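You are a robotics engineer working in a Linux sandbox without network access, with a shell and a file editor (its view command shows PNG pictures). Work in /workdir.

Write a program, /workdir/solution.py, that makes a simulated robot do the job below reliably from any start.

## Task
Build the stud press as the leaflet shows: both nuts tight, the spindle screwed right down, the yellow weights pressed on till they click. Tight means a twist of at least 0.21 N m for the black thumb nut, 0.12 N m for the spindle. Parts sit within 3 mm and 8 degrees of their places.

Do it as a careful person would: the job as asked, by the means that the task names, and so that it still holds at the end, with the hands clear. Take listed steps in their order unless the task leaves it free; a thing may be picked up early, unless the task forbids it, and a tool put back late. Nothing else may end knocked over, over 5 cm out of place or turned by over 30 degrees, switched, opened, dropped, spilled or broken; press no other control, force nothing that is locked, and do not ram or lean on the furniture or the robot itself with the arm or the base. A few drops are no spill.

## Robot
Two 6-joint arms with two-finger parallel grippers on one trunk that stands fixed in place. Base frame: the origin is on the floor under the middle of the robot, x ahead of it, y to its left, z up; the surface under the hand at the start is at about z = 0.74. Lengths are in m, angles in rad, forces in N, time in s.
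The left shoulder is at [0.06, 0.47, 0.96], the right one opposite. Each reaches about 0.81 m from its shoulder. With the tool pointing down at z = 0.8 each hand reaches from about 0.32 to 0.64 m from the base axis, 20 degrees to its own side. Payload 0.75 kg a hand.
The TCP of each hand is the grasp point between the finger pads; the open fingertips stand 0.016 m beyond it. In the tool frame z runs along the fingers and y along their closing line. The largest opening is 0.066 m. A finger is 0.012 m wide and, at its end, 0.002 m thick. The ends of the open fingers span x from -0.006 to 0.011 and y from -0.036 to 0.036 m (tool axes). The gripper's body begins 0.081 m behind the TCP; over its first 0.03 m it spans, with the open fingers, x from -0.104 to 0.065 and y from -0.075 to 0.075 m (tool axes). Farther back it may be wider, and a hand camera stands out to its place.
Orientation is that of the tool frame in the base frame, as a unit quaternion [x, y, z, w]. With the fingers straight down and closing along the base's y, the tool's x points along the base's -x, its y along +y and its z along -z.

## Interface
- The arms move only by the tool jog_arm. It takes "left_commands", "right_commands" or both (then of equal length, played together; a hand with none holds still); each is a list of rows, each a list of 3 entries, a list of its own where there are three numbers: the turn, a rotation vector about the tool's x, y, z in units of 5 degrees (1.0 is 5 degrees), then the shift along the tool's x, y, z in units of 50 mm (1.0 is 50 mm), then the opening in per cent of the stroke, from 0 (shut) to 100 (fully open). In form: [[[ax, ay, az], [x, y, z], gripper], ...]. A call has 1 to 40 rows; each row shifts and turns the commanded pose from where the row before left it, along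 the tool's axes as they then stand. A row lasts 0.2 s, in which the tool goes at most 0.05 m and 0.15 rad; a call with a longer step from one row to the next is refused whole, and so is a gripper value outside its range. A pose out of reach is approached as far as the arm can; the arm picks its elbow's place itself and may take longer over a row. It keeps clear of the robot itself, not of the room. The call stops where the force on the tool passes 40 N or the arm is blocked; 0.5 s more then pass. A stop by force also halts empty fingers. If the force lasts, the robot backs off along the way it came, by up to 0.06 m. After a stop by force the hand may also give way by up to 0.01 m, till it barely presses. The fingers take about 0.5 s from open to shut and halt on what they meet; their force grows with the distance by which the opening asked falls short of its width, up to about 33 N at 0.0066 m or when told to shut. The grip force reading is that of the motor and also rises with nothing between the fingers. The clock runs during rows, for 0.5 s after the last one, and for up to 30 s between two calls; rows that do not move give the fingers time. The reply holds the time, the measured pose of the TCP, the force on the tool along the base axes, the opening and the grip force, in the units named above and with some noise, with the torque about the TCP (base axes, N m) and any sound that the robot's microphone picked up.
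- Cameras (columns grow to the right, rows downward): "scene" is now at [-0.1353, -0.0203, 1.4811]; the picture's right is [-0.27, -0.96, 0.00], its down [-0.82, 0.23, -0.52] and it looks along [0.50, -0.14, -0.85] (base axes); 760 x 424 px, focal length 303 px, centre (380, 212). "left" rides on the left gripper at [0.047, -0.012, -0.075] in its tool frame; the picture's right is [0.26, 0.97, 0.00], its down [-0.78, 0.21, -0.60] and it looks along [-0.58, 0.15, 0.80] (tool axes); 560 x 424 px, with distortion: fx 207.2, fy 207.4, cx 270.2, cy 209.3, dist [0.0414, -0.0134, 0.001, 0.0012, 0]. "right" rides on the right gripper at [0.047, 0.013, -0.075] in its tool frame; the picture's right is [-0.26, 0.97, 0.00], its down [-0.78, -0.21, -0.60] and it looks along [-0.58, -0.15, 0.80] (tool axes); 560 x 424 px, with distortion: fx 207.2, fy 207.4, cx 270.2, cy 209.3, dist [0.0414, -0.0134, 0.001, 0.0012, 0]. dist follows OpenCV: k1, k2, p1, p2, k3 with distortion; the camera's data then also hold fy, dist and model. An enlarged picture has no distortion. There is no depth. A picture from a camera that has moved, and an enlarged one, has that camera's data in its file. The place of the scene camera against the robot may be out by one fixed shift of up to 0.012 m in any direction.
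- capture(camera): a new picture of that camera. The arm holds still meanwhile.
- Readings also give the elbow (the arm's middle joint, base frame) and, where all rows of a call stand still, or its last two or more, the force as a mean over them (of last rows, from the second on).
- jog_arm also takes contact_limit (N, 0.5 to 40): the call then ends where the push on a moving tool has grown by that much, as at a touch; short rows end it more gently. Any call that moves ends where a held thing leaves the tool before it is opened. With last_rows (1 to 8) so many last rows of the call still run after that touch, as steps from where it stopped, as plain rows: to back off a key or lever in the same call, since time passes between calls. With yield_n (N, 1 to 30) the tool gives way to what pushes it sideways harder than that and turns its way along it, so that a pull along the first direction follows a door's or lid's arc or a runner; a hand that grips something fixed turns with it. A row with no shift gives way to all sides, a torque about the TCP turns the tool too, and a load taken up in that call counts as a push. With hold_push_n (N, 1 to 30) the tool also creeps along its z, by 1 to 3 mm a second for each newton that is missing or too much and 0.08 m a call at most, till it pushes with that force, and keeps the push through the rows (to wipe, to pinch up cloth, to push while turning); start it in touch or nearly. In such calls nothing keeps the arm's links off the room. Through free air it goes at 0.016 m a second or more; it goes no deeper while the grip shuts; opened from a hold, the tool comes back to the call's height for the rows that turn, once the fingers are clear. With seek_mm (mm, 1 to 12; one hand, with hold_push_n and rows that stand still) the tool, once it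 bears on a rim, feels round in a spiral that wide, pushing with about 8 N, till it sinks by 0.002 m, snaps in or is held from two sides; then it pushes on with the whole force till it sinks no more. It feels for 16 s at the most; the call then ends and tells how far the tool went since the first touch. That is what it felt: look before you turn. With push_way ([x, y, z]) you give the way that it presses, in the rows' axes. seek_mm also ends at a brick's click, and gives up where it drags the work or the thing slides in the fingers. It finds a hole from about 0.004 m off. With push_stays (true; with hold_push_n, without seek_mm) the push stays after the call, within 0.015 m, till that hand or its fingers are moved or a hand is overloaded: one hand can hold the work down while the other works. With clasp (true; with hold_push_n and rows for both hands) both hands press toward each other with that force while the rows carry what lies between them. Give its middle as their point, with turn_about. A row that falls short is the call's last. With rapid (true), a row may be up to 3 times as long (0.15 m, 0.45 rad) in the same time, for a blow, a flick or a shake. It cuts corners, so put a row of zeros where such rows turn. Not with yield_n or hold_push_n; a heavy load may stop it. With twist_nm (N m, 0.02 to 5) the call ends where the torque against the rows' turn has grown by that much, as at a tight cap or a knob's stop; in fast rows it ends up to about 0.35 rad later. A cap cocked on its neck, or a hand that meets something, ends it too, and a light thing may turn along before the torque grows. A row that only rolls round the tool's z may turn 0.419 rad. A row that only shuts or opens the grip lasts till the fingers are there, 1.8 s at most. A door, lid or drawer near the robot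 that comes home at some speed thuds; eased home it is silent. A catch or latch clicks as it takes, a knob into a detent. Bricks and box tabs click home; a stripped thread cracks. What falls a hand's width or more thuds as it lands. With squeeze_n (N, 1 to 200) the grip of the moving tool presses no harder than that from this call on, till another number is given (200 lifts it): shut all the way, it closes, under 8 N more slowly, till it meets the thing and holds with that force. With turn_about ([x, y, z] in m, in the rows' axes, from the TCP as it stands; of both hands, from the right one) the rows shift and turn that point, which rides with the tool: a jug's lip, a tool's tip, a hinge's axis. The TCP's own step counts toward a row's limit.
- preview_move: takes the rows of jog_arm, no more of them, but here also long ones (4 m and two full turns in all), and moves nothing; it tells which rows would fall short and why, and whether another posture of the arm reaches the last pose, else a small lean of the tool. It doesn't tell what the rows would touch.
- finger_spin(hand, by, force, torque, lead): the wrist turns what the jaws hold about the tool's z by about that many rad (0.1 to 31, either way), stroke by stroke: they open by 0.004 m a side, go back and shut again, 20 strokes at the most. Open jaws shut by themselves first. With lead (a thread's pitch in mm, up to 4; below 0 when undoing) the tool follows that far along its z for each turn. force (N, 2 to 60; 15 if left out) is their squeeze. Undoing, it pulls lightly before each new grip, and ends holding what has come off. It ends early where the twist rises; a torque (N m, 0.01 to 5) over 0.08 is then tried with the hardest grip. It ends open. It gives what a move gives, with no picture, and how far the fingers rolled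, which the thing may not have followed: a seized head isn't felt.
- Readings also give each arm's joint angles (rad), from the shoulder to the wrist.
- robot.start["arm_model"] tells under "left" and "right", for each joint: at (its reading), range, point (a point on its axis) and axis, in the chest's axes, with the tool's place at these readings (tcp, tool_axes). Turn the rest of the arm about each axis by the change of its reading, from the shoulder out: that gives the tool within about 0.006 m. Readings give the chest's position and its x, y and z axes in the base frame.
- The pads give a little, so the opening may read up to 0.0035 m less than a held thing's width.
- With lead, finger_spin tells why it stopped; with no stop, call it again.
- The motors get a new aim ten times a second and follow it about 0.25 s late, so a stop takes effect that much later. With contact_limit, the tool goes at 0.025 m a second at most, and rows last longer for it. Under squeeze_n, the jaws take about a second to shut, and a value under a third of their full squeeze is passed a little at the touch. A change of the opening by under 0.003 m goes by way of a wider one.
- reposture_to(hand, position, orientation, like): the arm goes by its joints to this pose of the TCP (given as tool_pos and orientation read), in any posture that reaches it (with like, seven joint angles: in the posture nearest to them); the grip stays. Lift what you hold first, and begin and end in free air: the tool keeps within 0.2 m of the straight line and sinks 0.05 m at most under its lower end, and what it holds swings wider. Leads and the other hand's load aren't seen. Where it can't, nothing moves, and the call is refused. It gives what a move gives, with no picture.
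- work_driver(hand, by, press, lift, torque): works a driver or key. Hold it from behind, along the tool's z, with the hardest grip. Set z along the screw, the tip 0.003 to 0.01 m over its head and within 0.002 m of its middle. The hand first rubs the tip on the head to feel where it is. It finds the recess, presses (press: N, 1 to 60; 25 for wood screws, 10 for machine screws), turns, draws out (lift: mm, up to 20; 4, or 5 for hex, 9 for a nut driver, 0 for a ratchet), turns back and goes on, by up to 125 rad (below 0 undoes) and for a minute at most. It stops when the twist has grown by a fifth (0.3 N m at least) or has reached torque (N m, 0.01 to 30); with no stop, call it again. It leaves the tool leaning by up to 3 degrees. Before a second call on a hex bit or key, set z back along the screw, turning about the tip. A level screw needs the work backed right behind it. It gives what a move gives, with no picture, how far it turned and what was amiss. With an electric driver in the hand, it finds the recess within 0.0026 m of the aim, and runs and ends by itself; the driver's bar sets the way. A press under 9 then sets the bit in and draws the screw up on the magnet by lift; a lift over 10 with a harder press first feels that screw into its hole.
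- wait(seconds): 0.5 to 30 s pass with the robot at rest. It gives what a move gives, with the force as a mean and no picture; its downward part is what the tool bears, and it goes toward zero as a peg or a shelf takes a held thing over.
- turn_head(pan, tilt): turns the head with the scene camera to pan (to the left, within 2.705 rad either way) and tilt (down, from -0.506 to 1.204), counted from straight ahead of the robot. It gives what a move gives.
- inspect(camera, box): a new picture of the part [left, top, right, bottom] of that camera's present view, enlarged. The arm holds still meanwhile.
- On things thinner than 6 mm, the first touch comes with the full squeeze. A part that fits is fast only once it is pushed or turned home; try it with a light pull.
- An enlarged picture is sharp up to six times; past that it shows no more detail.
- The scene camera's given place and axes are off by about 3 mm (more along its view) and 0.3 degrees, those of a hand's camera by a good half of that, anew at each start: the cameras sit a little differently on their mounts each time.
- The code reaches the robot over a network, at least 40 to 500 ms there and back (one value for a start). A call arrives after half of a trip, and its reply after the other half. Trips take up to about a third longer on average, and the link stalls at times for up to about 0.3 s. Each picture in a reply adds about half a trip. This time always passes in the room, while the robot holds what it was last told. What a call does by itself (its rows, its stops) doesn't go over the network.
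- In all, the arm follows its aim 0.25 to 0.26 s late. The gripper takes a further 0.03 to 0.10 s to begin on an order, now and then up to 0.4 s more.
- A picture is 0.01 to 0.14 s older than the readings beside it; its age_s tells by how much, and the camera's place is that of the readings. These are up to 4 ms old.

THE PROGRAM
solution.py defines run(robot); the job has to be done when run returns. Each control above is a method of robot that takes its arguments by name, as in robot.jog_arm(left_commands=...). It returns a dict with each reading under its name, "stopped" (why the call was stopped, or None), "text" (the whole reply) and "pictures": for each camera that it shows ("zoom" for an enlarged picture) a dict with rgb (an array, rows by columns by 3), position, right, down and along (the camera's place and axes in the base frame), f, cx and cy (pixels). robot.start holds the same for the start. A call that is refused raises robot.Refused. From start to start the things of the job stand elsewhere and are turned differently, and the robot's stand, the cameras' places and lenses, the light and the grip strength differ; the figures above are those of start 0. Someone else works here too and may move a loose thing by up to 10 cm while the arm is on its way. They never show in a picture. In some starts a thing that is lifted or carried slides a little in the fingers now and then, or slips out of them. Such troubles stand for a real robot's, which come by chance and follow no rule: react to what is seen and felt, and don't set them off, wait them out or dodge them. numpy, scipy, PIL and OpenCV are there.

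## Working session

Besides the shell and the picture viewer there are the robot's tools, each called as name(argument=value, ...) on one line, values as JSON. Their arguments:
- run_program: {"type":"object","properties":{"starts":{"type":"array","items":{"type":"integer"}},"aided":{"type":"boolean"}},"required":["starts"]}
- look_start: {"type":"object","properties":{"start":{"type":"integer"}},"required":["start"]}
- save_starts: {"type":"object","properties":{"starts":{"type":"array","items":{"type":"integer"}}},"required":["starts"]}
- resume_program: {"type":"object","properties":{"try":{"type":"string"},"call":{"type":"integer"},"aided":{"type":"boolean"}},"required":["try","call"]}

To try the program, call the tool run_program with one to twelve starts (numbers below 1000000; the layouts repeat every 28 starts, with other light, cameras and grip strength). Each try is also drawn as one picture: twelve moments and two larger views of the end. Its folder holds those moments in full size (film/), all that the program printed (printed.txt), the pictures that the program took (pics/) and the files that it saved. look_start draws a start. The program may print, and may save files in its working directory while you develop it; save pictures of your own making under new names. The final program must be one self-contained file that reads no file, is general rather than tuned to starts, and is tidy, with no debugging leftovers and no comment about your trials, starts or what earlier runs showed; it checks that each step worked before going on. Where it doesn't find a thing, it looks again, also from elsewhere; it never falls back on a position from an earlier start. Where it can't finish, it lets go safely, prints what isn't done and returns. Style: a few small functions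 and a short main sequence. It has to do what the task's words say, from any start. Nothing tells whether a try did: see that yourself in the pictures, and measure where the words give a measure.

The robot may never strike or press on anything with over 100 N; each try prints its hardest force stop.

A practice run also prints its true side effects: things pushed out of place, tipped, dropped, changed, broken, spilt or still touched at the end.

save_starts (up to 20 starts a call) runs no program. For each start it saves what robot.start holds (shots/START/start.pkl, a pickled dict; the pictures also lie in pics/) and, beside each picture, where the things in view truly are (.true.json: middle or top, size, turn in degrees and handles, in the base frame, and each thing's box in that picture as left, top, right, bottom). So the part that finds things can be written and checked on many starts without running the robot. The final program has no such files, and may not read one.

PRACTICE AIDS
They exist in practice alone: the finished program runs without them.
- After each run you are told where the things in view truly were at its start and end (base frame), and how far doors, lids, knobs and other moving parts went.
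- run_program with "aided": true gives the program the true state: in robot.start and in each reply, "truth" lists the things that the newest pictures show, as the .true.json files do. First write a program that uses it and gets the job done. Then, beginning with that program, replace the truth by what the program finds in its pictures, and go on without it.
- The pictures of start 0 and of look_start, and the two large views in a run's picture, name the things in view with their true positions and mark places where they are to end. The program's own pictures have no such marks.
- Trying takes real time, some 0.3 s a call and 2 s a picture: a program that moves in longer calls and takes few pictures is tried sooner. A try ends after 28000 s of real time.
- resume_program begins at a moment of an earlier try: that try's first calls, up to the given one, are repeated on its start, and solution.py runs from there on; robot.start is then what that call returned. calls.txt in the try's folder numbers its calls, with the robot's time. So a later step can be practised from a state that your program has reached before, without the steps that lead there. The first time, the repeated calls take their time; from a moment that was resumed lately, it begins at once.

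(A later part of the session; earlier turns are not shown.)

```bash
cd /workdir; ls; cat build.sh; cat py; wc -l src/* dev/*.py; ls runs
```

```text
__pycache__
build.sh
dev
ortho.py
pics
py
runs
sheet.py
shots
solution.py
src
start0
tr.py
#!/bin/bash
# usage: build.sh main_file  -> solution.py
cd /workdir; cat src/[a-y]_*.py "$@" > solution.py; python3 -m py_compile solution.py
#!/bin/bash
cd /workdir; PYTHONPATH=/workdir/dev:$PYTHONPATH exec python3 "$@"
  113 src/a_math.py
  172 src/b_view.py
  177 src/c_shape.py
   42 src/d_parts.py
  194 src/e_arm.py
   52 src/f_calib.py
   43 dev/base.py
    9 dev/data.py
   17 dev/dims.py
   32 dev/harness.py
   71 dev/kin.py
   31 dev/lib.py
   13 dev/mont.py
   15 dev/plot.py
   14 dev/rec.py
    5 dev/see.py
   42 dev/tex.py
   49 dev/tex2.py
   52 dev/x1.py
   26 dev/x2.py
   17 dev/x3.py
   15 dev/x4.py
 1201 total
001_start0
003_start0
004_start0
004_start1
004_start2
004_start3
004_start4
004_start5
004_start6
005_start10
005_start11
005_start12
005_start13
005_start7
005_start8
005_start9
006_start3
007_start10
007_start3
007_start31
008_start10
008_start13
008_start2
008_start3
009_start13
009_start2
010_start13
011_start10
011_start13
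012_start13
013_start13
014_start13
```

```bash
cd /workdir; cat src/a_math.py src/b_view.py src/c_shape.py
```

```text
"""Builds the stud press of the leaflet with both arms.

The grain of the bench, mapped once by the scene camera, is the reference by which the hand
cameras find where the hands truly are. Parts are found by colour, measured by fitting their
edges, and looked at again before each grip, in the fingers, and after each fitting.
"""
import copy
import itertools
from functools import cached_property, lru_cache

import cv2
import numpy as np
from scipy.optimize import least_squares
from scipy.spatial import ConvexHull
from scipy.stats import qmc

cv2.setNumThreads(1)
MM = 0.001
DEG = np.pi / 180
BENCH = 0.74
EX, EY, EZ = np.eye(3)


class Trouble(Exception):
    """A step did not work."""


# ---------------------------------------------------------------- poses (4 x 4 matrices)

def rot(vector):
    return cv2.Rodrigues(np.asarray(vector, float))[0]


def rotvec(R):
    skew = np.array([R[2, 1] - R[1, 2], R[0, 2] - R[2, 0], R[1, 0] - R[0, 1]]) / 2
    sine, cosine = np.linalg.norm(skew), (np.trace(R) - 1) / 2
    if cosine < -0.9:
        return cv2.Rodrigues(np.ascontiguousarray(R))[0].ravel()
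    return skew * (np.arctan2(sine, cosine) / sine if sine > 1e-9 else 1)


def pose(position=(0, 0, 0), R=None):
    T = np.eye(4)
    T[:3, 3] = position
    if R is not None:
        T[:3, :3] = R
    return T


def turned(axis, angle):
    return pose(R=rot(np.asarray(axis) * angle))


def upright(x, y, z=BENCH, yaw=0.0):
    return pose((x, y, z), rot(EZ * yaw))


def inverse(T):
    return pose(-T[:3, :3].T @ T[:3, 3], T[:3, :3].T)


def carry(T, points):
    return np.asarray(points) @ T[:3, :3].T + T[:3, 3]


def nudged(T, step):
    """T shifted by step[:3] and turned by step[3:] about its own origin, in base axes."""
    return pose(T[:3, 3] + step[:3], rot(step[3:]) @ T[:3, :3])


def difference(A, B):
    """The step that takes B to A."""
    return np.r_[A[:3, 3] - B[:3, 3], rotvec(A[:3, :3] @ B[:3, :3].T)]


def raised(T, height):
    return pose(T[:3, 3] + EZ * height, T[:3, :3])


def unit(v):
    return v / np.maximum(np.linalg.norm(v, axis=-1, keepdims=True), 1e-12)


def norm(v):
    return float(np.linalg.norm(v))


def heading(T):
    return float(np.arctan2(T[1, 0], T[0, 0]))


def lean(T):
    return float(np.arccos(np.clip(T[2, 2], -1, 1)))


def wrapped(angle, period=2 * np.pi):
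    return (angle + period / 2) % period - period / 2


def square_axes(columns):
    u, _, vt = np.linalg.svd(np.column_stack(columns))
    return u @ vt


def from_quaternion(q):
    q = np.asarray(q, float)
    return rot(unit(q[:3]) * 2 * np.arctan2(norm(q[:3]), q[3]))


def pointing_down(position, yaw=0.0, tilt=(0, 0)):
    """A tool pose with the fingers down, then leant by the horizontal rotation vector tilt."""
    return pose(position, rot([*tilt, 0]) @ rot(EZ * yaw) @ np.diag([-1.0, 1, -1]))


# ---------------------------------------------------------------- pictures and the bench map

class View:
    """A picture with its lens and its camera pose T."""

    def __init__(self, picture):
        self.rgb = np.ascontiguousarray(picture["rgb"])
        self.T = pose(picture["position"], square_axes([picture[k] for k in ("right", "down", "along")]))
        self.focal = np.array([picture["f"], picture.get("fy", picture["f"])])
        self.centre = np.array([picture["cx"], picture["cy"]])
        self.dist = np.array(picture.get("dist", np.zeros(5)), float)
        self.size = np.array(self.rgb.shape[1::-1])
        self.blocked = np.zeros(self.rgb.shape[:2], np.uint8)

    @property
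    def eye(self):
        return self.T[:3, 3]

    @cached_property
    def tone(self):
        return np.log(blur(self.rgb.astype(np.float32), 0.6) + 20)

    def project(self, points):
        local = (np.asarray(points) - self.eye) @ self.T[:3, :3]
        depth = np.maximum(local[..., 2], 1e-4)
        x, y = (np.clip(local[..., k] / depth, -1.6, 1.6) for k in (0, 1))
        if self.dist.any():
            k1, k2, p1, p2, k3 = self.dist
            r2 = x * x + y * y
            gain = 1 + r2 * (k1 + r2 * (k2 + r2 * k3))
            x, y = (x * gain + 2 * p1 * x * y + p2 * (r2 + 2 * x * x),
                    y * gain + 2 * p2 * x * y + p1 * (r2 + 2 * y * y))
        return np.stack([x, y], -1) * self.focal + self.centre

    def shows(self, pixels, margin=2):
        inside = ((pixels >= margin) & (pixels <= self.size - 1 - margin)).all(-1)
        return inside & (sample(self.blocked, pixels, cv2.INTER_NEAREST) == 0)


def sample(image, pixels, method=cv2.INTER_LINEAR):
    pixels = np.asarray(pixels, np.float32)
    if pixels.size == 0:
        return np.zeros(pixels.shape[:-1] + image.shape[2:], image.dtype)
    where = pixels if pixels.ndim == 3 else pixels.reshape(1, -1, 2)
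    return cv2.remap(image, where, None, method).reshape(pixels.shape[:-1] + image.shape[2:])


def blur(image, sigma):
    return cv2.GaussianBlur(image, (0, 0), sigma)


def on_bench(T, rays):
    """Where rays (camera axes) from the camera pose T meet the bench."""
    rays = rays @ T[:3, :3].T
    return T[:3, 3] + rays * (BENCH - T[2, 3]) / rays[..., 2:]


def is_green(rgb):
    r, g, b = cv2.split(blur(rgb, 1).astype(np.float32) + 3)
    return (g > 0.97 * r) & (g > 1.12 * b) & (g > 30)


def peak_offset(a, b, c):
    return 0.5 * (a - c) / np.minimum(a - 2 * b + c, -1e-9)


class BenchMap:
    """The grain of the bench top, at one cell a millimetre."""
    CORNER, CELLS, PATCH = np.array([0.10, -0.72]), (720, 1440), 17

    def __init__(self, views):
        rows, columns = np.meshgrid(*map(np.arange, self.CELLS), indexing="ij")
        self.points = np.dstack([self.CORNER[0] + rows * MM, self.CORNER[1] + columns * MM,
                                 np.full(self.CELLS, BENCH)]).astype(np.float32)
        self.grain, seen = np.zeros(self.CELLS, np.float32), np.zeros(self.CELLS, np.float32)
        for view in views:
            middle = on_bench(view.T, np.r_[(view.size / 2 - view.centre) / view.focal, 1])
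            window = self.window(middle, 0.3)
            grain, mask = self.flatten(view, window)
            self.grain[window] += grain
            seen[window] += mask
        self.grain /= np.maximum(seen, 1)
        self.bare = seen > 0

    def cell(self, point):
        return np.round((np.asarray(point)[..., :2] - self.CORNER) / MM).astype(int)

    def window(self, point, reach):
        return tuple(slice(int(np.clip(c - reach / MM, 0, n - 9)), int(np.clip(c + reach / MM, 9, n)))
                     for c, n in zip(self.cell(point), self.CELLS))

    def flatten(self, view, window):
        pixels = view.project(self.points[window])
        green = (is_green(view.rgb) & (view.blocked == 0)).astype(np.uint8)
        mask = sample(cv2.erode(green, np.ones((5, 5), np.uint8), borderValue=0), pixels, cv2.INTER_NEAREST)
        mask = mask.astype(np.float32)
        shade = sample(np.log(view.rgb.sum(-1, dtype=np.float32) + 10), pixels)

        def mean(values, sigma):
            return blur(values * mask, sigma) / (blur(mask, sigma) + 1e-6)

        grain = (mean(shade, 0.9) - mean(shade, 3.5)) * mask
        return grain / np.sqrt(mean(grain * grain, 8) + 1e-5), mask

    def matches(self, view, search):
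        """Rays of the view (camera axes) and the points of the map that they show."""
        window = self.window(view.eye, min(1.5 * (view.eye[2] - BENCH), 0.36))
        grain, mask = self.flatten(view, window)
        half, wide = self.PATCH, self.PATCH + search
        usable = cv2.blur(mask * self.bare[window], (2 * half + 1,) * 2)[half:-half:12, half:-half:12] > 0.6
        spots = np.argwhere(usable) * 12 + half
        seen, mapped = [], []
        for i, j in spots[::len(spots) // 150 + 1]:
            row, column = i + window[0].start, j + window[1].start
            if min(row, column, self.CELLS[0] - 1 - row, self.CELLS[1] - 1 - column) < wide:
                continue
            fit = cv2.matchTemplate(self.grain[row - wide:row + wide + 1, column - wide:column + wide + 1],
                                    grain[i - half:i + half + 1, j - half:j + half + 1], cv2.TM_CCOEFF_NORMED)
            _, best, _, (b, a) = cv2.minMaxLoc(fit)
            if best > 0.4 and 0 < min(a, b) and max(a, b) < 2 * search:
                shift = [a + peak_offset(*fit[a - 1:a + 2, b]) - search,
                         b + peak_offset(*fit[a, b - 1:b + 2]) - search, 0]
                seen.append(self.points[row, column])
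                mapped.append(seen[-1] + np.array(shift) * MM)
        if len(seen) < 15:
            return None
        seen, mapped = np.array(seen, float), np.array(mapped, float)
        _, agree = cv2.findHomography(seen[:, :2] / MM, mapped[:, :2] / MM, cv2.RANSAC, 1 + search / 40)
        if agree is None or agree.sum() < max(15, 0.3 * len(seen)):
            return None
        agree = agree.ravel() > 0
        return carry(inverse(view.T), seen[agree]), mapped[agree]

    def locate(self, view, searches):
        """Corrects the view's pose by the grain and gives the matches, or None if too few show."""
        for search in searches:
            found = self.matches(view, search)
            if found is None:
                return None
            rays, points = found
            trust = np.r_[[1 / MM] * 3, [4 / DEG] * 3] * (0.5 if search < 10 else 0.005)
            step = least_squares(
                lambda s: np.r_[(on_bench(nudged(view.T, s), rays) - points)[:, :2].ravel() / MM, s * trust],
                np.zeros(6), x_scale=MM, loss="soft_l1", f_scale=0.4, max_nfev=8).x
            view.T = nudged(view.T, step)
        return found


def stitched(wide, tiles):
    """One view, five times as fine as the wide one, from enlarged pictures of the same camera."""
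    spans = [np.array([wide.centre + (corner - tile.centre) * wide.focal / tile.focal
                       for corner in (np.zeros(2), tile.size - 1)]) * 5 for tile in tiles]
    origin = np.min(spans, (0, 1))
    size = tuple((np.max(spans, (0, 1)) - origin).astype(int) + 1)
    view = copy.copy(wide)
    view.focal, view.centre, view.size = 5 * wide.focal, 5 * wide.centre - origin, np.array(size)

    def placed(source, image):
        scale = view.focal / source.focal
        warp = np.column_stack([np.diag(scale), view.centre - scale * source.centre])
        return cv2.warpAffine(image.astype(np.float32), warp, size)

    coarse, total, weights = placed(wide, wide.rgb), 0, 0
    for tile in tiles:
        inside = cv2.distanceTransform(np.pad(np.ones(tile.rgb.shape[:2], np.uint8), 1), cv2.DIST_C, 3)[1:-1, 1:-1]
        weight, rgb = placed(tile, np.clip(inside - 1, 0, 15))[..., None], placed(tile, tile.rgb)
        total, weights = total + weight * rgb * (weight * coarse).sum((0, 1)) / (weight * rgb).sum((0, 1)), weights + weight
    view.rgb = np.where(weights > 0, total / np.maximum(weights, 1e-6), coarse).clip(0, 255).astype(np.uint8)
    view.blocked = np.zeros(view.rgb.shape[:2], np.uint8)
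    return view


# ---------------------------------------------------------------- shapes, and fitting them to pictures

def ring(radius, count):
    angles = np.arange(count) * 2 * np.pi / count
    return radius * np.column_stack([np.cos(angles), np.sin(angles), np.zeros(count)])


def spaced(a, b, step):
    count = int(norm(b - a) / step) + 1
    return a + (b - a) * (np.arange(count)[:, None] + 0.5) / count


class Solid:
    """A convex body, given by its corners (in mm)."""

    def __init__(self, corners):
        self.corners = np.asarray(corners, float) * MM
        hull = ConvexHull(self.corners)
        self.planes = np.unique(hull.equations.round(7), axis=0)
        self.ridges = [self.corners[np.delete(hull.simplices[k], j)] for k, j in np.argwhere(hull.neighbors >= 0)
                       if hull.neighbors[k, j] > k
                       and hull.equations[k, :3] @ hull.equations[hull.neighbors[k, j], :3] < 0.99]
        self.edge_points = [spaced(a, b, 2 * MM) for a, b in self.ridges]

    def outline(self, eye):
        return [(points, np.tile(unit(b - a), (len(points), 1)))
                for points, (a, b) in zip(self.edge_points, self.ridges)]

    def distance(self, points):
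        return (points @ self.planes[:, :3].T + self.planes[:, 3]).max(-1)

    def hides(self, points, eye):
        at_points = points @ self.planes[:, :3].T + self.planes[:, 3] + 0.15 * MM
        at_eye = self.planes[:, :3] @ eye + self.planes[:, 3] + 0.15 * MM
        crossing = at_points / (at_points - at_eye + 1e-12)
        enter = np.where(at_points > at_eye, crossing, 0).max(-1).clip(0)
        leave = np.where(at_points < at_eye, crossing, 1).min(-1).clip(None, 1)
        return enter < leave


def brick(length, width, low, high, x=0, y=0):
    return Solid([(x + a * length / 2, y + b * width / 2, z) for a in (-1, 1) for b in (-1, 1) for z in (low, high)])


def circle(centre, radius):
    points = ring(radius, max(16, int(2 * np.pi * radius / (1.5 * MM))))
    return centre + points, unit(np.cross(EZ, points))


class Round(Solid):
    """An upright cylinder whose top edge may be bevelled."""

    def __init__(self, diameter, low, high, x=0, y=0, bevel=0.0, sunk=False):
        super().__init__(np.vstack([ring(diameter / 2, 12) + (x, y, z) for z in (low, high - bevel)]
                                   + [ring(diameter / 2 - bevel, 12) + (x, y, high)]))
        self.radius, self.ends = diameter / 2 * MM, np.array([(x, y, low), (x, y, high - bevel)]) * MM
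        self.circles = [circle(self.ends[1] + EZ * bevel * MM, self.radius - bevel * MM)]
        self.circles += [] if sunk else [circle(self.ends[0], self.radius)]

    def outline(self, eye):
        toward = (eye - self.ends[0]) * (1, 1, 0)
        if norm(toward) < 1.5 * self.radius:
            return self.circles
        angle, line = np.arccos(self.radius / norm(toward)), spaced(*self.ends, 1.5 * MM)
        return self.circles + [(line + rot(EZ * a) @ unit(toward) * self.radius, np.tile(EZ, (len(line), 1)))
                               for a in (angle, -angle)]


class Ball(Solid):
    def __init__(self, diameter, height):
        self.radius, self.centre = diameter / 2 * MM, EZ * height * MM
        levels = np.linspace(-height, diameter / 2 - 0.5, 6)
        super().__init__(np.vstack([ring(np.sqrt(diameter ** 2 / 4 - z * z), 10) + EZ * (height + z) for z in levels]))

    def outline(self, eye):
        toward, sine = unit(eye - self.centre), self.radius / norm(eye - self.centre)
        across = unit(np.cross(toward, (0.6, 0.8, 0.001)))
        axes = np.array([across, np.cross(toward, across), toward])
        points, tangents = circle(EZ * self.radius * sine, self.radius * np.sqrt(1 - sine * sine))
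        points = self.centre + points @ axes
        return [(points[points[:, 2] > 0], (tangents @ axes)[points[:, 2] > 0])]


class Shape:
    """A rigid thing: convex solids, and rims (diameter, height, x, y in mm) of holes in their top faces."""

    def __init__(self, *solids, rims=()):
        self.solids = solids
        self.rims = [circle(np.array([x, y, z]) * MM, d / 2 * MM) for d, z, x, y in rims]
        self.corners = np.vstack([solid.corners for solid in solids])
        self.middle = (self.corners.min(0) + self.corners.max(0)) / 2
        self.radius = np.linalg.norm(self.corners - self.middle, axis=1).max()

    def hides(self, T, points, eye):
        points, eye = carry(inverse(T), points), carry(inverse(T), eye)
        hidden = np.zeros(len(points), bool)
        near = np.linalg.norm(np.cross(unit(points - eye), self.middle - eye), axis=1) < self.radius
        if near.any():
            hidden[near] = np.any([solid.hides(points[near], eye) for solid in self.solids], 0)
        return hidden

    def outline(self, T, view, others=()):
        """The points of the edges that the view shows, and their directions, in base axes."""
        eye = carry(inverse(T), view.eye)
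        edges = self.rims + [edge for solid in self.solids for edge in solid.outline(eye)]
        points, tangents = carry(T, np.vstack([e[0] for e in edges])), np.vstack([e[1] for e in edges]) @ T[:3, :3].T
        keep = view.shows(view.project(points), 3) & (np.linalg.norm(np.cross(tangents, unit(points - view.eye)), axis=1) > 0.2)
        for shape, place in [(self, T), *others]:
            keep[keep] = ~shape.hides(place, points[keep], view.eye)
        return points[keep], tangents[keep]


class Edges:
    """How sharply a view changes across the outline of a shape, at steps along each normal."""
    STEP = 0.5

    def __init__(self, shape, T, view, others, reach):
        points, tangents = shape.outline(T, view, others)
        pixels = view.project(points)
        along = unit(view.project(points + tangents * 1e-4) - pixels)
        normals = along[:, ::-1] * (1, -1)
        slopes = np.column_stack([((view.project(points + axis * 1e-4) - pixels) * normals).sum(1) / 1e-4
                                  for axis in np.eye(3)])
        self.slopes = np.hstack([slopes, np.cross(points - T[:3, 3], slopes)])
        self.scale = np.linalg.norm(slopes, axis=1)
        half = int((reach * np.median(self.scale) if len(points) else 0) / self.STEP) + 8
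        self.offsets = np.arange(-half, half + 1) * self.STEP
        spots = pixels[:, None] + normals[:, None] * self.offsets[:, None]
        change = sum(sample(view.tone, spots + (along * side + normals * 0.7)[:, None])
                     - sample(view.tone, spots + (along * side - normals * 0.7)[:, None]) for side in (-1, 0, 1))
        self.change = np.linalg.norm(change, axis=-1) / 3 * view.shows(spots)
        self.strength = self.change / (self.change + 0.15)

    def scores(self, steps):
        index = np.rint((steps @ self.slopes.T - self.offsets[0]) / self.STEP).astype(int)
        wide = cv2.dilate(self.strength, np.ones((1, 3), np.uint8))
        return wide[np.arange(len(wide)), index.clip(0, len(self.offsets) - 1)].sum(1)

    def nearest(self, step, spread):
        """For each point the offset of the best edge near where step puts it, and that edge's strength."""
        a, b, c = self.change[:, :-2], self.change[:, 1:-1], self.change[:, 2:]
        peaks = self.offsets[1:-1] + peak_offset(a, b, c).clip(-0.5, 0.5) * self.STEP
        width = np.hypot(spread * self.scale, 0.5)[:, None]
        merit = (self.strength[:, 1:-1] * ((b >= a) & (b > c))
                 * np.exp(-0.5 * ((peaks - (self.slopes @ step)[:, None]) / width) ** 2))
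        best = np.arange(len(merit)), merit.argmax(1)
        return peaks[best], merit[best]


def spreads(xy, z=0.0, tilt=0.0, yaw=0.0):
    """How far a pose may be off, in mm and degrees."""
    return np.diag([xy * MM, xy * MM, z * MM, tilt * DEG, tilt * DEG, yaw * DEG])


def fit(shape, T, views, spread, others=(), rounds=3):
    """The pose near T (within the columns of spread) whose edges the views show best, and how well (0 to 1)."""
    spread = spread[:, abs(spread).sum(0) > 0]
    amounts, start, quality = np.zeros(spread.shape[1]), T, 0.0
    for turn in range(rounds):
        size = 0.3 ** turn
        reach = size * (abs(spread[:3]).max() + abs(spread[3:]).max() * shape.radius) * 1.5
        edges = [e for e in (Edges(shape, T, view, others, reach) for view in views) if len(e.slopes) > 3]
        if not edges:
            return T, 0.0
        slopes, step = np.vstack([e.slopes for e in edges]) @ spread, np.zeros(len(amounts))
        if turn < 2:
            trials = np.vstack([step, size * (2 * qmc.Halton(len(step), scramble=False).random(900) - 1)])
            step = trials[sum(e.scores(trials @ spread.T) for e in edges).argmax()]
        for width in np.array([1, 0.6, 0.35, 0.25, 0.25]) * max(reach / 8, 0.7 * MM):
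            offsets, weights = np.hstack([e.nearest(spread @ step, width) for e in edges])
            pull = slopes.T * weights ** 2 / 4
            step = np.linalg.solve(pull @ slopes + np.eye(len(step)), pull @ offsets - amounts)
        amounts, quality = amounts + step, float(weights.mean())
        T = nudged(start, spread @ amounts)
    return T, quality
```

```bash
cd /workdir; cat src/d_parts.py src/e_arm.py
```

```text
# ---------------------------------------------------------------- the parts (mm, z up from each part's foot)

POST, PIN, PIN_ROW, ARM_PIN = 58, 26, 44, 48
DECK, SHOULDER, POST_TOP = 21.5, 121, 154
SIDES = (-1, 1)
SHAPES = {
    "bed": Shape(brick(169.5, 107.5, 0, DECK, 0, 6),
                 *[solid for s in SIDES for solid in (Round(13.7, DECK, SHOULDER, s * POST, bevel=1),
                                                      Round(7.8, SHOULDER, POST_TOP, s * POST, bevel=1, sunk=True),
                                                      Round(5.8, DECK, 33.5, s * PIN, PIN_ROW, bevel=1.5))],
                 rims=[(13.1, DECK, 0, 0)]),
    "anvil": Shape(Round(24, 11, 25, bevel=1), Round(12, 0, 11, sunk=True)),
    "fence": Shape(brick(84, 18, 0, 15.7), rims=[(7.5, 15.7, s * PIN, 0) for s in SIDES]),
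    "spring": Shape(Round(26, 0, 45, bevel=1), rims=[(15.2, 45, 0, 0)]),
    "bush": Shape(Round(26.7, 0, 4.5, bevel=0.5), Round(20, 4.5, 17, bevel=2), rims=[(14.8, 17, 0, 0)]),
    "ram plate": Shape(brick(151.5, 37.7, 0, 12), rims=[(13.1, 12, 0, 0)] + [(21.4, 12, s * POST, 0) for s in SIDES]),
    "punch": Shape(Round(22, 30, 50, bevel=1.5), Round(12, 0, 30, sunk=True)),
    "cross bar": Shape(brick(151.7, 31.8, 0, 14), Round(21.5, 12, 16, sunk=True),
                       rims=[(12.7, 16, 0, 0)] + [(9.2, 14, s * POST, 0) for s in SIDES]),
    "washer": Shape(Round(22, 0, 4, bevel=0.6), rims=[(9, 4, 0, 0)]),
    "nut": Shape(Round(27.6, 0, 14.3, bevel=0.7), rims=[(8.6, 14.3, 0, 0)]),
    "spindle": Shape(brick(115, 12, 63.5, 71), Round(21.5, 56.5, 74.5, bevel=1), Round(12, 0, 56.5, sunk=True),
                     *[Round(5.8, 71, 82.5, s * ARM_PIN, bevel=1.5) for s in SIDES]),
    "weight": Shape(Ball(29.8, 11.5)),
    "block": Shape(brick(210, 56, 0, 42), rims=[(13, 42, x, 0) for x in (-62, 24)]),
}

TIP = 16.5
HAND_BODY = [brick(43, 153, -99, -70), brick(24, 48, -89, -66, 52), brick(72, 46, -139, -91, -75),
             brick(20, 30, -113, -82, -30), brick(80, 60, -240, -99)]


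@lru_cache(maxsize=None)
def hand_shape(gap):
    """The gripper in tool axes, with its fingers gap mm apart."""
    sections = [(TIP, -2.5, 9.5, 0, 2), (-36, -20, 20, 4, 22), (-49, -25, 28, 5, 26), (-58, -28, 30, 6, 27),
                (-70, -21, 21, 7, 27)]
    fingers = [Solid([(x, side * (gap / 2 + y), z) for z, x0, x1, y0, y1 in part for x in (x0, x1) for y in (y0, y1)])
               for side in SIDES for part in (sections[:2], sections[1:])]
    return Shape(*fingers, *HAND_BODY)


# ---------------------------------------------------------------- the arms

JOINTS = [0, 1, 3, 4, 5, 6]
DEAD_BAND = np.array([6.5, 12, 10, 3, 3.5, 6]) * 1e-3
SAG = np.array([0, -17, -12, 0, 1.5, 0]) * 1e-3
STROKE = 0.066


class Arm:
    """One arm: its kinematics, their calibration, and moves that allow for the joints' friction."""

    def __init__(self, robot, name):
        self.robot, self.name, self.side = robot, name, 1 if name == "left" else -1
        model, chest = robot.start["arm_model"][name], np.array(robot.start["chest position"])
        self.rest, self.limits = (np.array(model[k])[JOINTS] for k in ("at", "range"))
        self.axes = unit(np.array(model["axis"])[JOINTS])
        self.points = np.array(model["point"])[JOINTS] + chest
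        self.rest_tool = pose(model["tcp"] + chest, square_axes(model["tool_axes"]))
        self.read_mount = inverse(self.rest_tool) @ View(robot.start["pictures"][name]).T
        self.mount, self.offsets, self.fix = self.read_mount, np.zeros(6), np.eye(4)
        self.lag, self.opening = SAG.copy(), STROKE
        self.note(robot.start)

    def chain(self, q):
        """The tool pose at the joint angles q, with each joint's axis and a point on it."""
        R, t, axes, points = np.eye(3), np.zeros(3), np.empty((6, 3)), np.empty((6, 3))
        for k in range(6):
            axes[k], points[k] = R @ self.axes[k], R @ self.points[k] + t
            R = R @ rot(self.axes[k] * (q[k] - self.rest[k]))
            t = points[k] - R @ self.points[k]
        return pose(t, R) @ self.rest_tool, axes, points

    def jacobian(self, q):
        T, axes, points = self.chain(q)
        return T, np.vstack([np.cross(axes, T[:3, 3] - points).T, axes.T])

    def tool_at(self, q):
        return self.fix @ self.chain(q + self.offsets)[0]

    @property
    def tool(self):
        return self.tool_at(self.q)

    def joints_for(self, T, q, stretch=0.985):
        """The readings near q that put the tool at T, or None if it is out of easy reach."""
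        T = inverse(self.fix) @ T
        if norm(carry(T, self.wrist) - self.points[1]) > stretch * self.span:
            return None
        for _ in range(25):
            now, J = self.jacobian(q + self.offsets)
            step = np.linalg.solve(J.T @ J + 1e-6 * np.eye(6), J.T @ difference(T, now))
            q = q + step / max(1, abs(step).max() / 0.5)
            if abs(step).max() < 2e-4:
                inside = (q > self.limits[:, 0] + 0.06) & (q < self.limits[:, 1] - 0.06)
                return q if inside.all() and q[4] > 0.2 else None
        return None

    @property
    def wrist(self):
        return carry(inverse(self.rest_tool), self.points[4])

    @property
    def span(self):
        return norm(self.points[2] - self.points[1]) + norm(self.points[4] - self.points[2])

    def joints_behind(self, T, q, turn_noise):
        """Joint readings q, sharpened by the tool pose T that was read with them."""
        now, J = self.jacobian(q)
        weights = np.r_[[1 / 6e-5] * 3, [1 / turn_noise] * 3][:, None] ** 2
        return q + np.linalg.solve(J.T @ (weights * J) + np.eye(6) / 6e-4 ** 2,
                                   (weights * J).T @ difference(T, now))

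    def note(self, reply):
        self.reply = reply
        read = pose(self.read("tool_pos"), from_quaternion(self.read("orientation")))
        self.q = self.joints_behind(read, self.read("joint angles")[JOINTS], 7e-4)
        self.gap = float(self.read("finger_gap"))
        return reply

    def read(self, what):
        return np.array(self.reply[f"{self.name}_{what}"])

    def play(self, rows, **options):
        percent = float(np.clip(100 * self.opening / STROKE, 0, 100))
        rows = [[list(turn / (5 * DEG)), list(shift / 0.05), percent] for turn, shift in rows]
        return self.note(self.robot.jog_arm(**{self.name + "_commands": rows}, **options))

    def stand(self, count=1, **options):
        return self.play([(np.zeros(3), np.zeros(3))] * count, **options)

    def follow(self, path, still=0, **options):
        """Goes through the joint readings in path, leading each joint by its dead band."""
        first, lag, way = self.q, self.lag, np.zeros(6)
        rows, aim, mark = [], self.chain(first + lag)[0], first
        for q in path:
            moving = abs(q - mark) > 6e-4
            way, mark = np.where(moving, np.sign(q - mark), way), np.where(moving, q, mark)
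            lag = SAG + way * np.maximum(0.85 * DEAD_BAND, way * (lag - SAG))
            goal = self.chain(q + lag)[0]
            step = difference(goal, aim)
            count = int(max(norm(step[:3]) / 0.049, norm(step[3:]) / 0.149)) + 1
            for _ in range(count):
                rows.append((aim[:3, :3].T @ step[3:] / count, aim[:3, :3].T @ step[:3] / count))
                aim = nudged(aim, step / count)
        rows += [(np.zeros(3), np.zeros(3))] * still
        for begin in range(0, len(rows), 40):
            if self.play(rows[begin:begin + 40], **options)["stopped"]:
                self.lag = SAG.copy()
                return False
        slid = way * (self.q - first) > 1.5e-3
        stuck = np.clip(path[-1] + lag - self.q - SAG, -2.5 * DEAD_BAND, 2.5 * DEAD_BAND)
        self.lag = SAG + np.where(slid, way * DEAD_BAND, stuck)
        return True

    def line(self, goal, q=None, stride=0.03, end=None):
        """Joint readings for a straight move of the tool from q to goal, or None."""
        q = self.q if q is None else q
        end = self.joints_for(goal, q) if end is None else end
        if end is None:
            return None
        start, first, path = self.tool_at(q)[:3, 3], q, []
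        count = int(max(norm(goal[:3, 3] - start) / stride, abs(end - q)[[0, 3, 5]].max() / 0.11,
                        norm(difference(goal, self.tool_at(q))[3:]) / 0.11)) + 1
        for part in np.arange(1, count) / count:
            between = first + part * (end - first)
            q = self.joints_for(pose(start + part * (goal[:3, 3] - start), self.tool_at(between)[:3, :3]), between, 1)
            if q is None:
                return None
            path.append(q)
        return path + [end]

    def move(self, goal, stride=0.03, **options):
        path = self.line(goal, stride=stride)
        if path is None:
            raise Trouble(f"the {self.name} hand can't reach there")
        return self.follow(path, **options)

    def settle(self, goal, across=0.4 * MM, along=1.0 * MM, turn=0.5 * DEG, tries=7):
        """Corrects until the tool is at goal; the light wrist joints take up the last of the error."""
        for _ in range(tries):
            error = difference(goal, self.tool)
            if norm(error[:2]) < across and abs(error[2]) < along and norm(error[3:]) < turn:
                return True
            J = self.jacobian(self.q)[1]
            scale = np.r_[across, across, along, turn, turn, turn]
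            fine = np.r_[0, 0, 0, np.linalg.lstsq(J[:, 3:] / scale[:, None], error / scale, rcond=None)[0]]
            left = (error - J @ fine) / scale
            if max(norm(left[:2]), abs(left[2]), norm(left[3:])) < 0.8:
                self.follow([self.q + fine])
            elif not self.move(goal):
                return False
        return False

    def grip(self, opening, **options):
        self.opening = opening
        return self.stand(**options)

    @property
    def shape(self):
        return hand_shape(round(self.gap / MM))

    def mask(self, view):
        for finger in self.shape.solids[:4]:
            pixels = view.project(carry(view.T @ inverse(self.mount), np.vstack(finger.edge_points)))
            cv2.fillConvexPoly(view.blocked, cv2.convexHull(pixels.round().astype(np.int32)), 1)
        view.blocked = cv2.dilate(view.blocked, np.ones((int(view.focal[0] / 80) * 2 + 3,) * 2, np.uint8))
        return view

    def snap(self):
        """A picture of the hand camera, posed by the calibrated arm."""
        view = View(self.robot.capture(camera=self.name)["pictures"][self.name])
        self.q = self.joints_behind(view.T @ inverse(self.read_mount), self.q, 1e-4)
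        view.T = self.chain(self.q + self.offsets)[0] @ self.mount
        return self.mask(view)

    def look(self, bench):
        """A picture of the hand camera, posed by the bench's grain, which also corrects the tool's pose."""
        view = self.snap()
        expected = view.T
        if not bench.locate(view, [5]):
            view.T = self.fix @ expected
        self.fix = view.T @ inverse(expected)
        return view

    def zoom(self, view, point, radius):
        """An enlarged picture round a point, taken from where view was."""
        half = np.clip(radius * view.focal[0] / norm(point - view.eye) * 1.2, 36, 150) * np.array([4 / 3, 1])
        middle = np.clip(view.project(point), half, view.size - half)
        box = [int(v) for v in np.r_[middle - half, middle + half]]
        close = View(self.robot.inspect(camera=self.name, box=box)["pictures"]["zoom"])
        close.T = view.T
        return self.mask(close)
```

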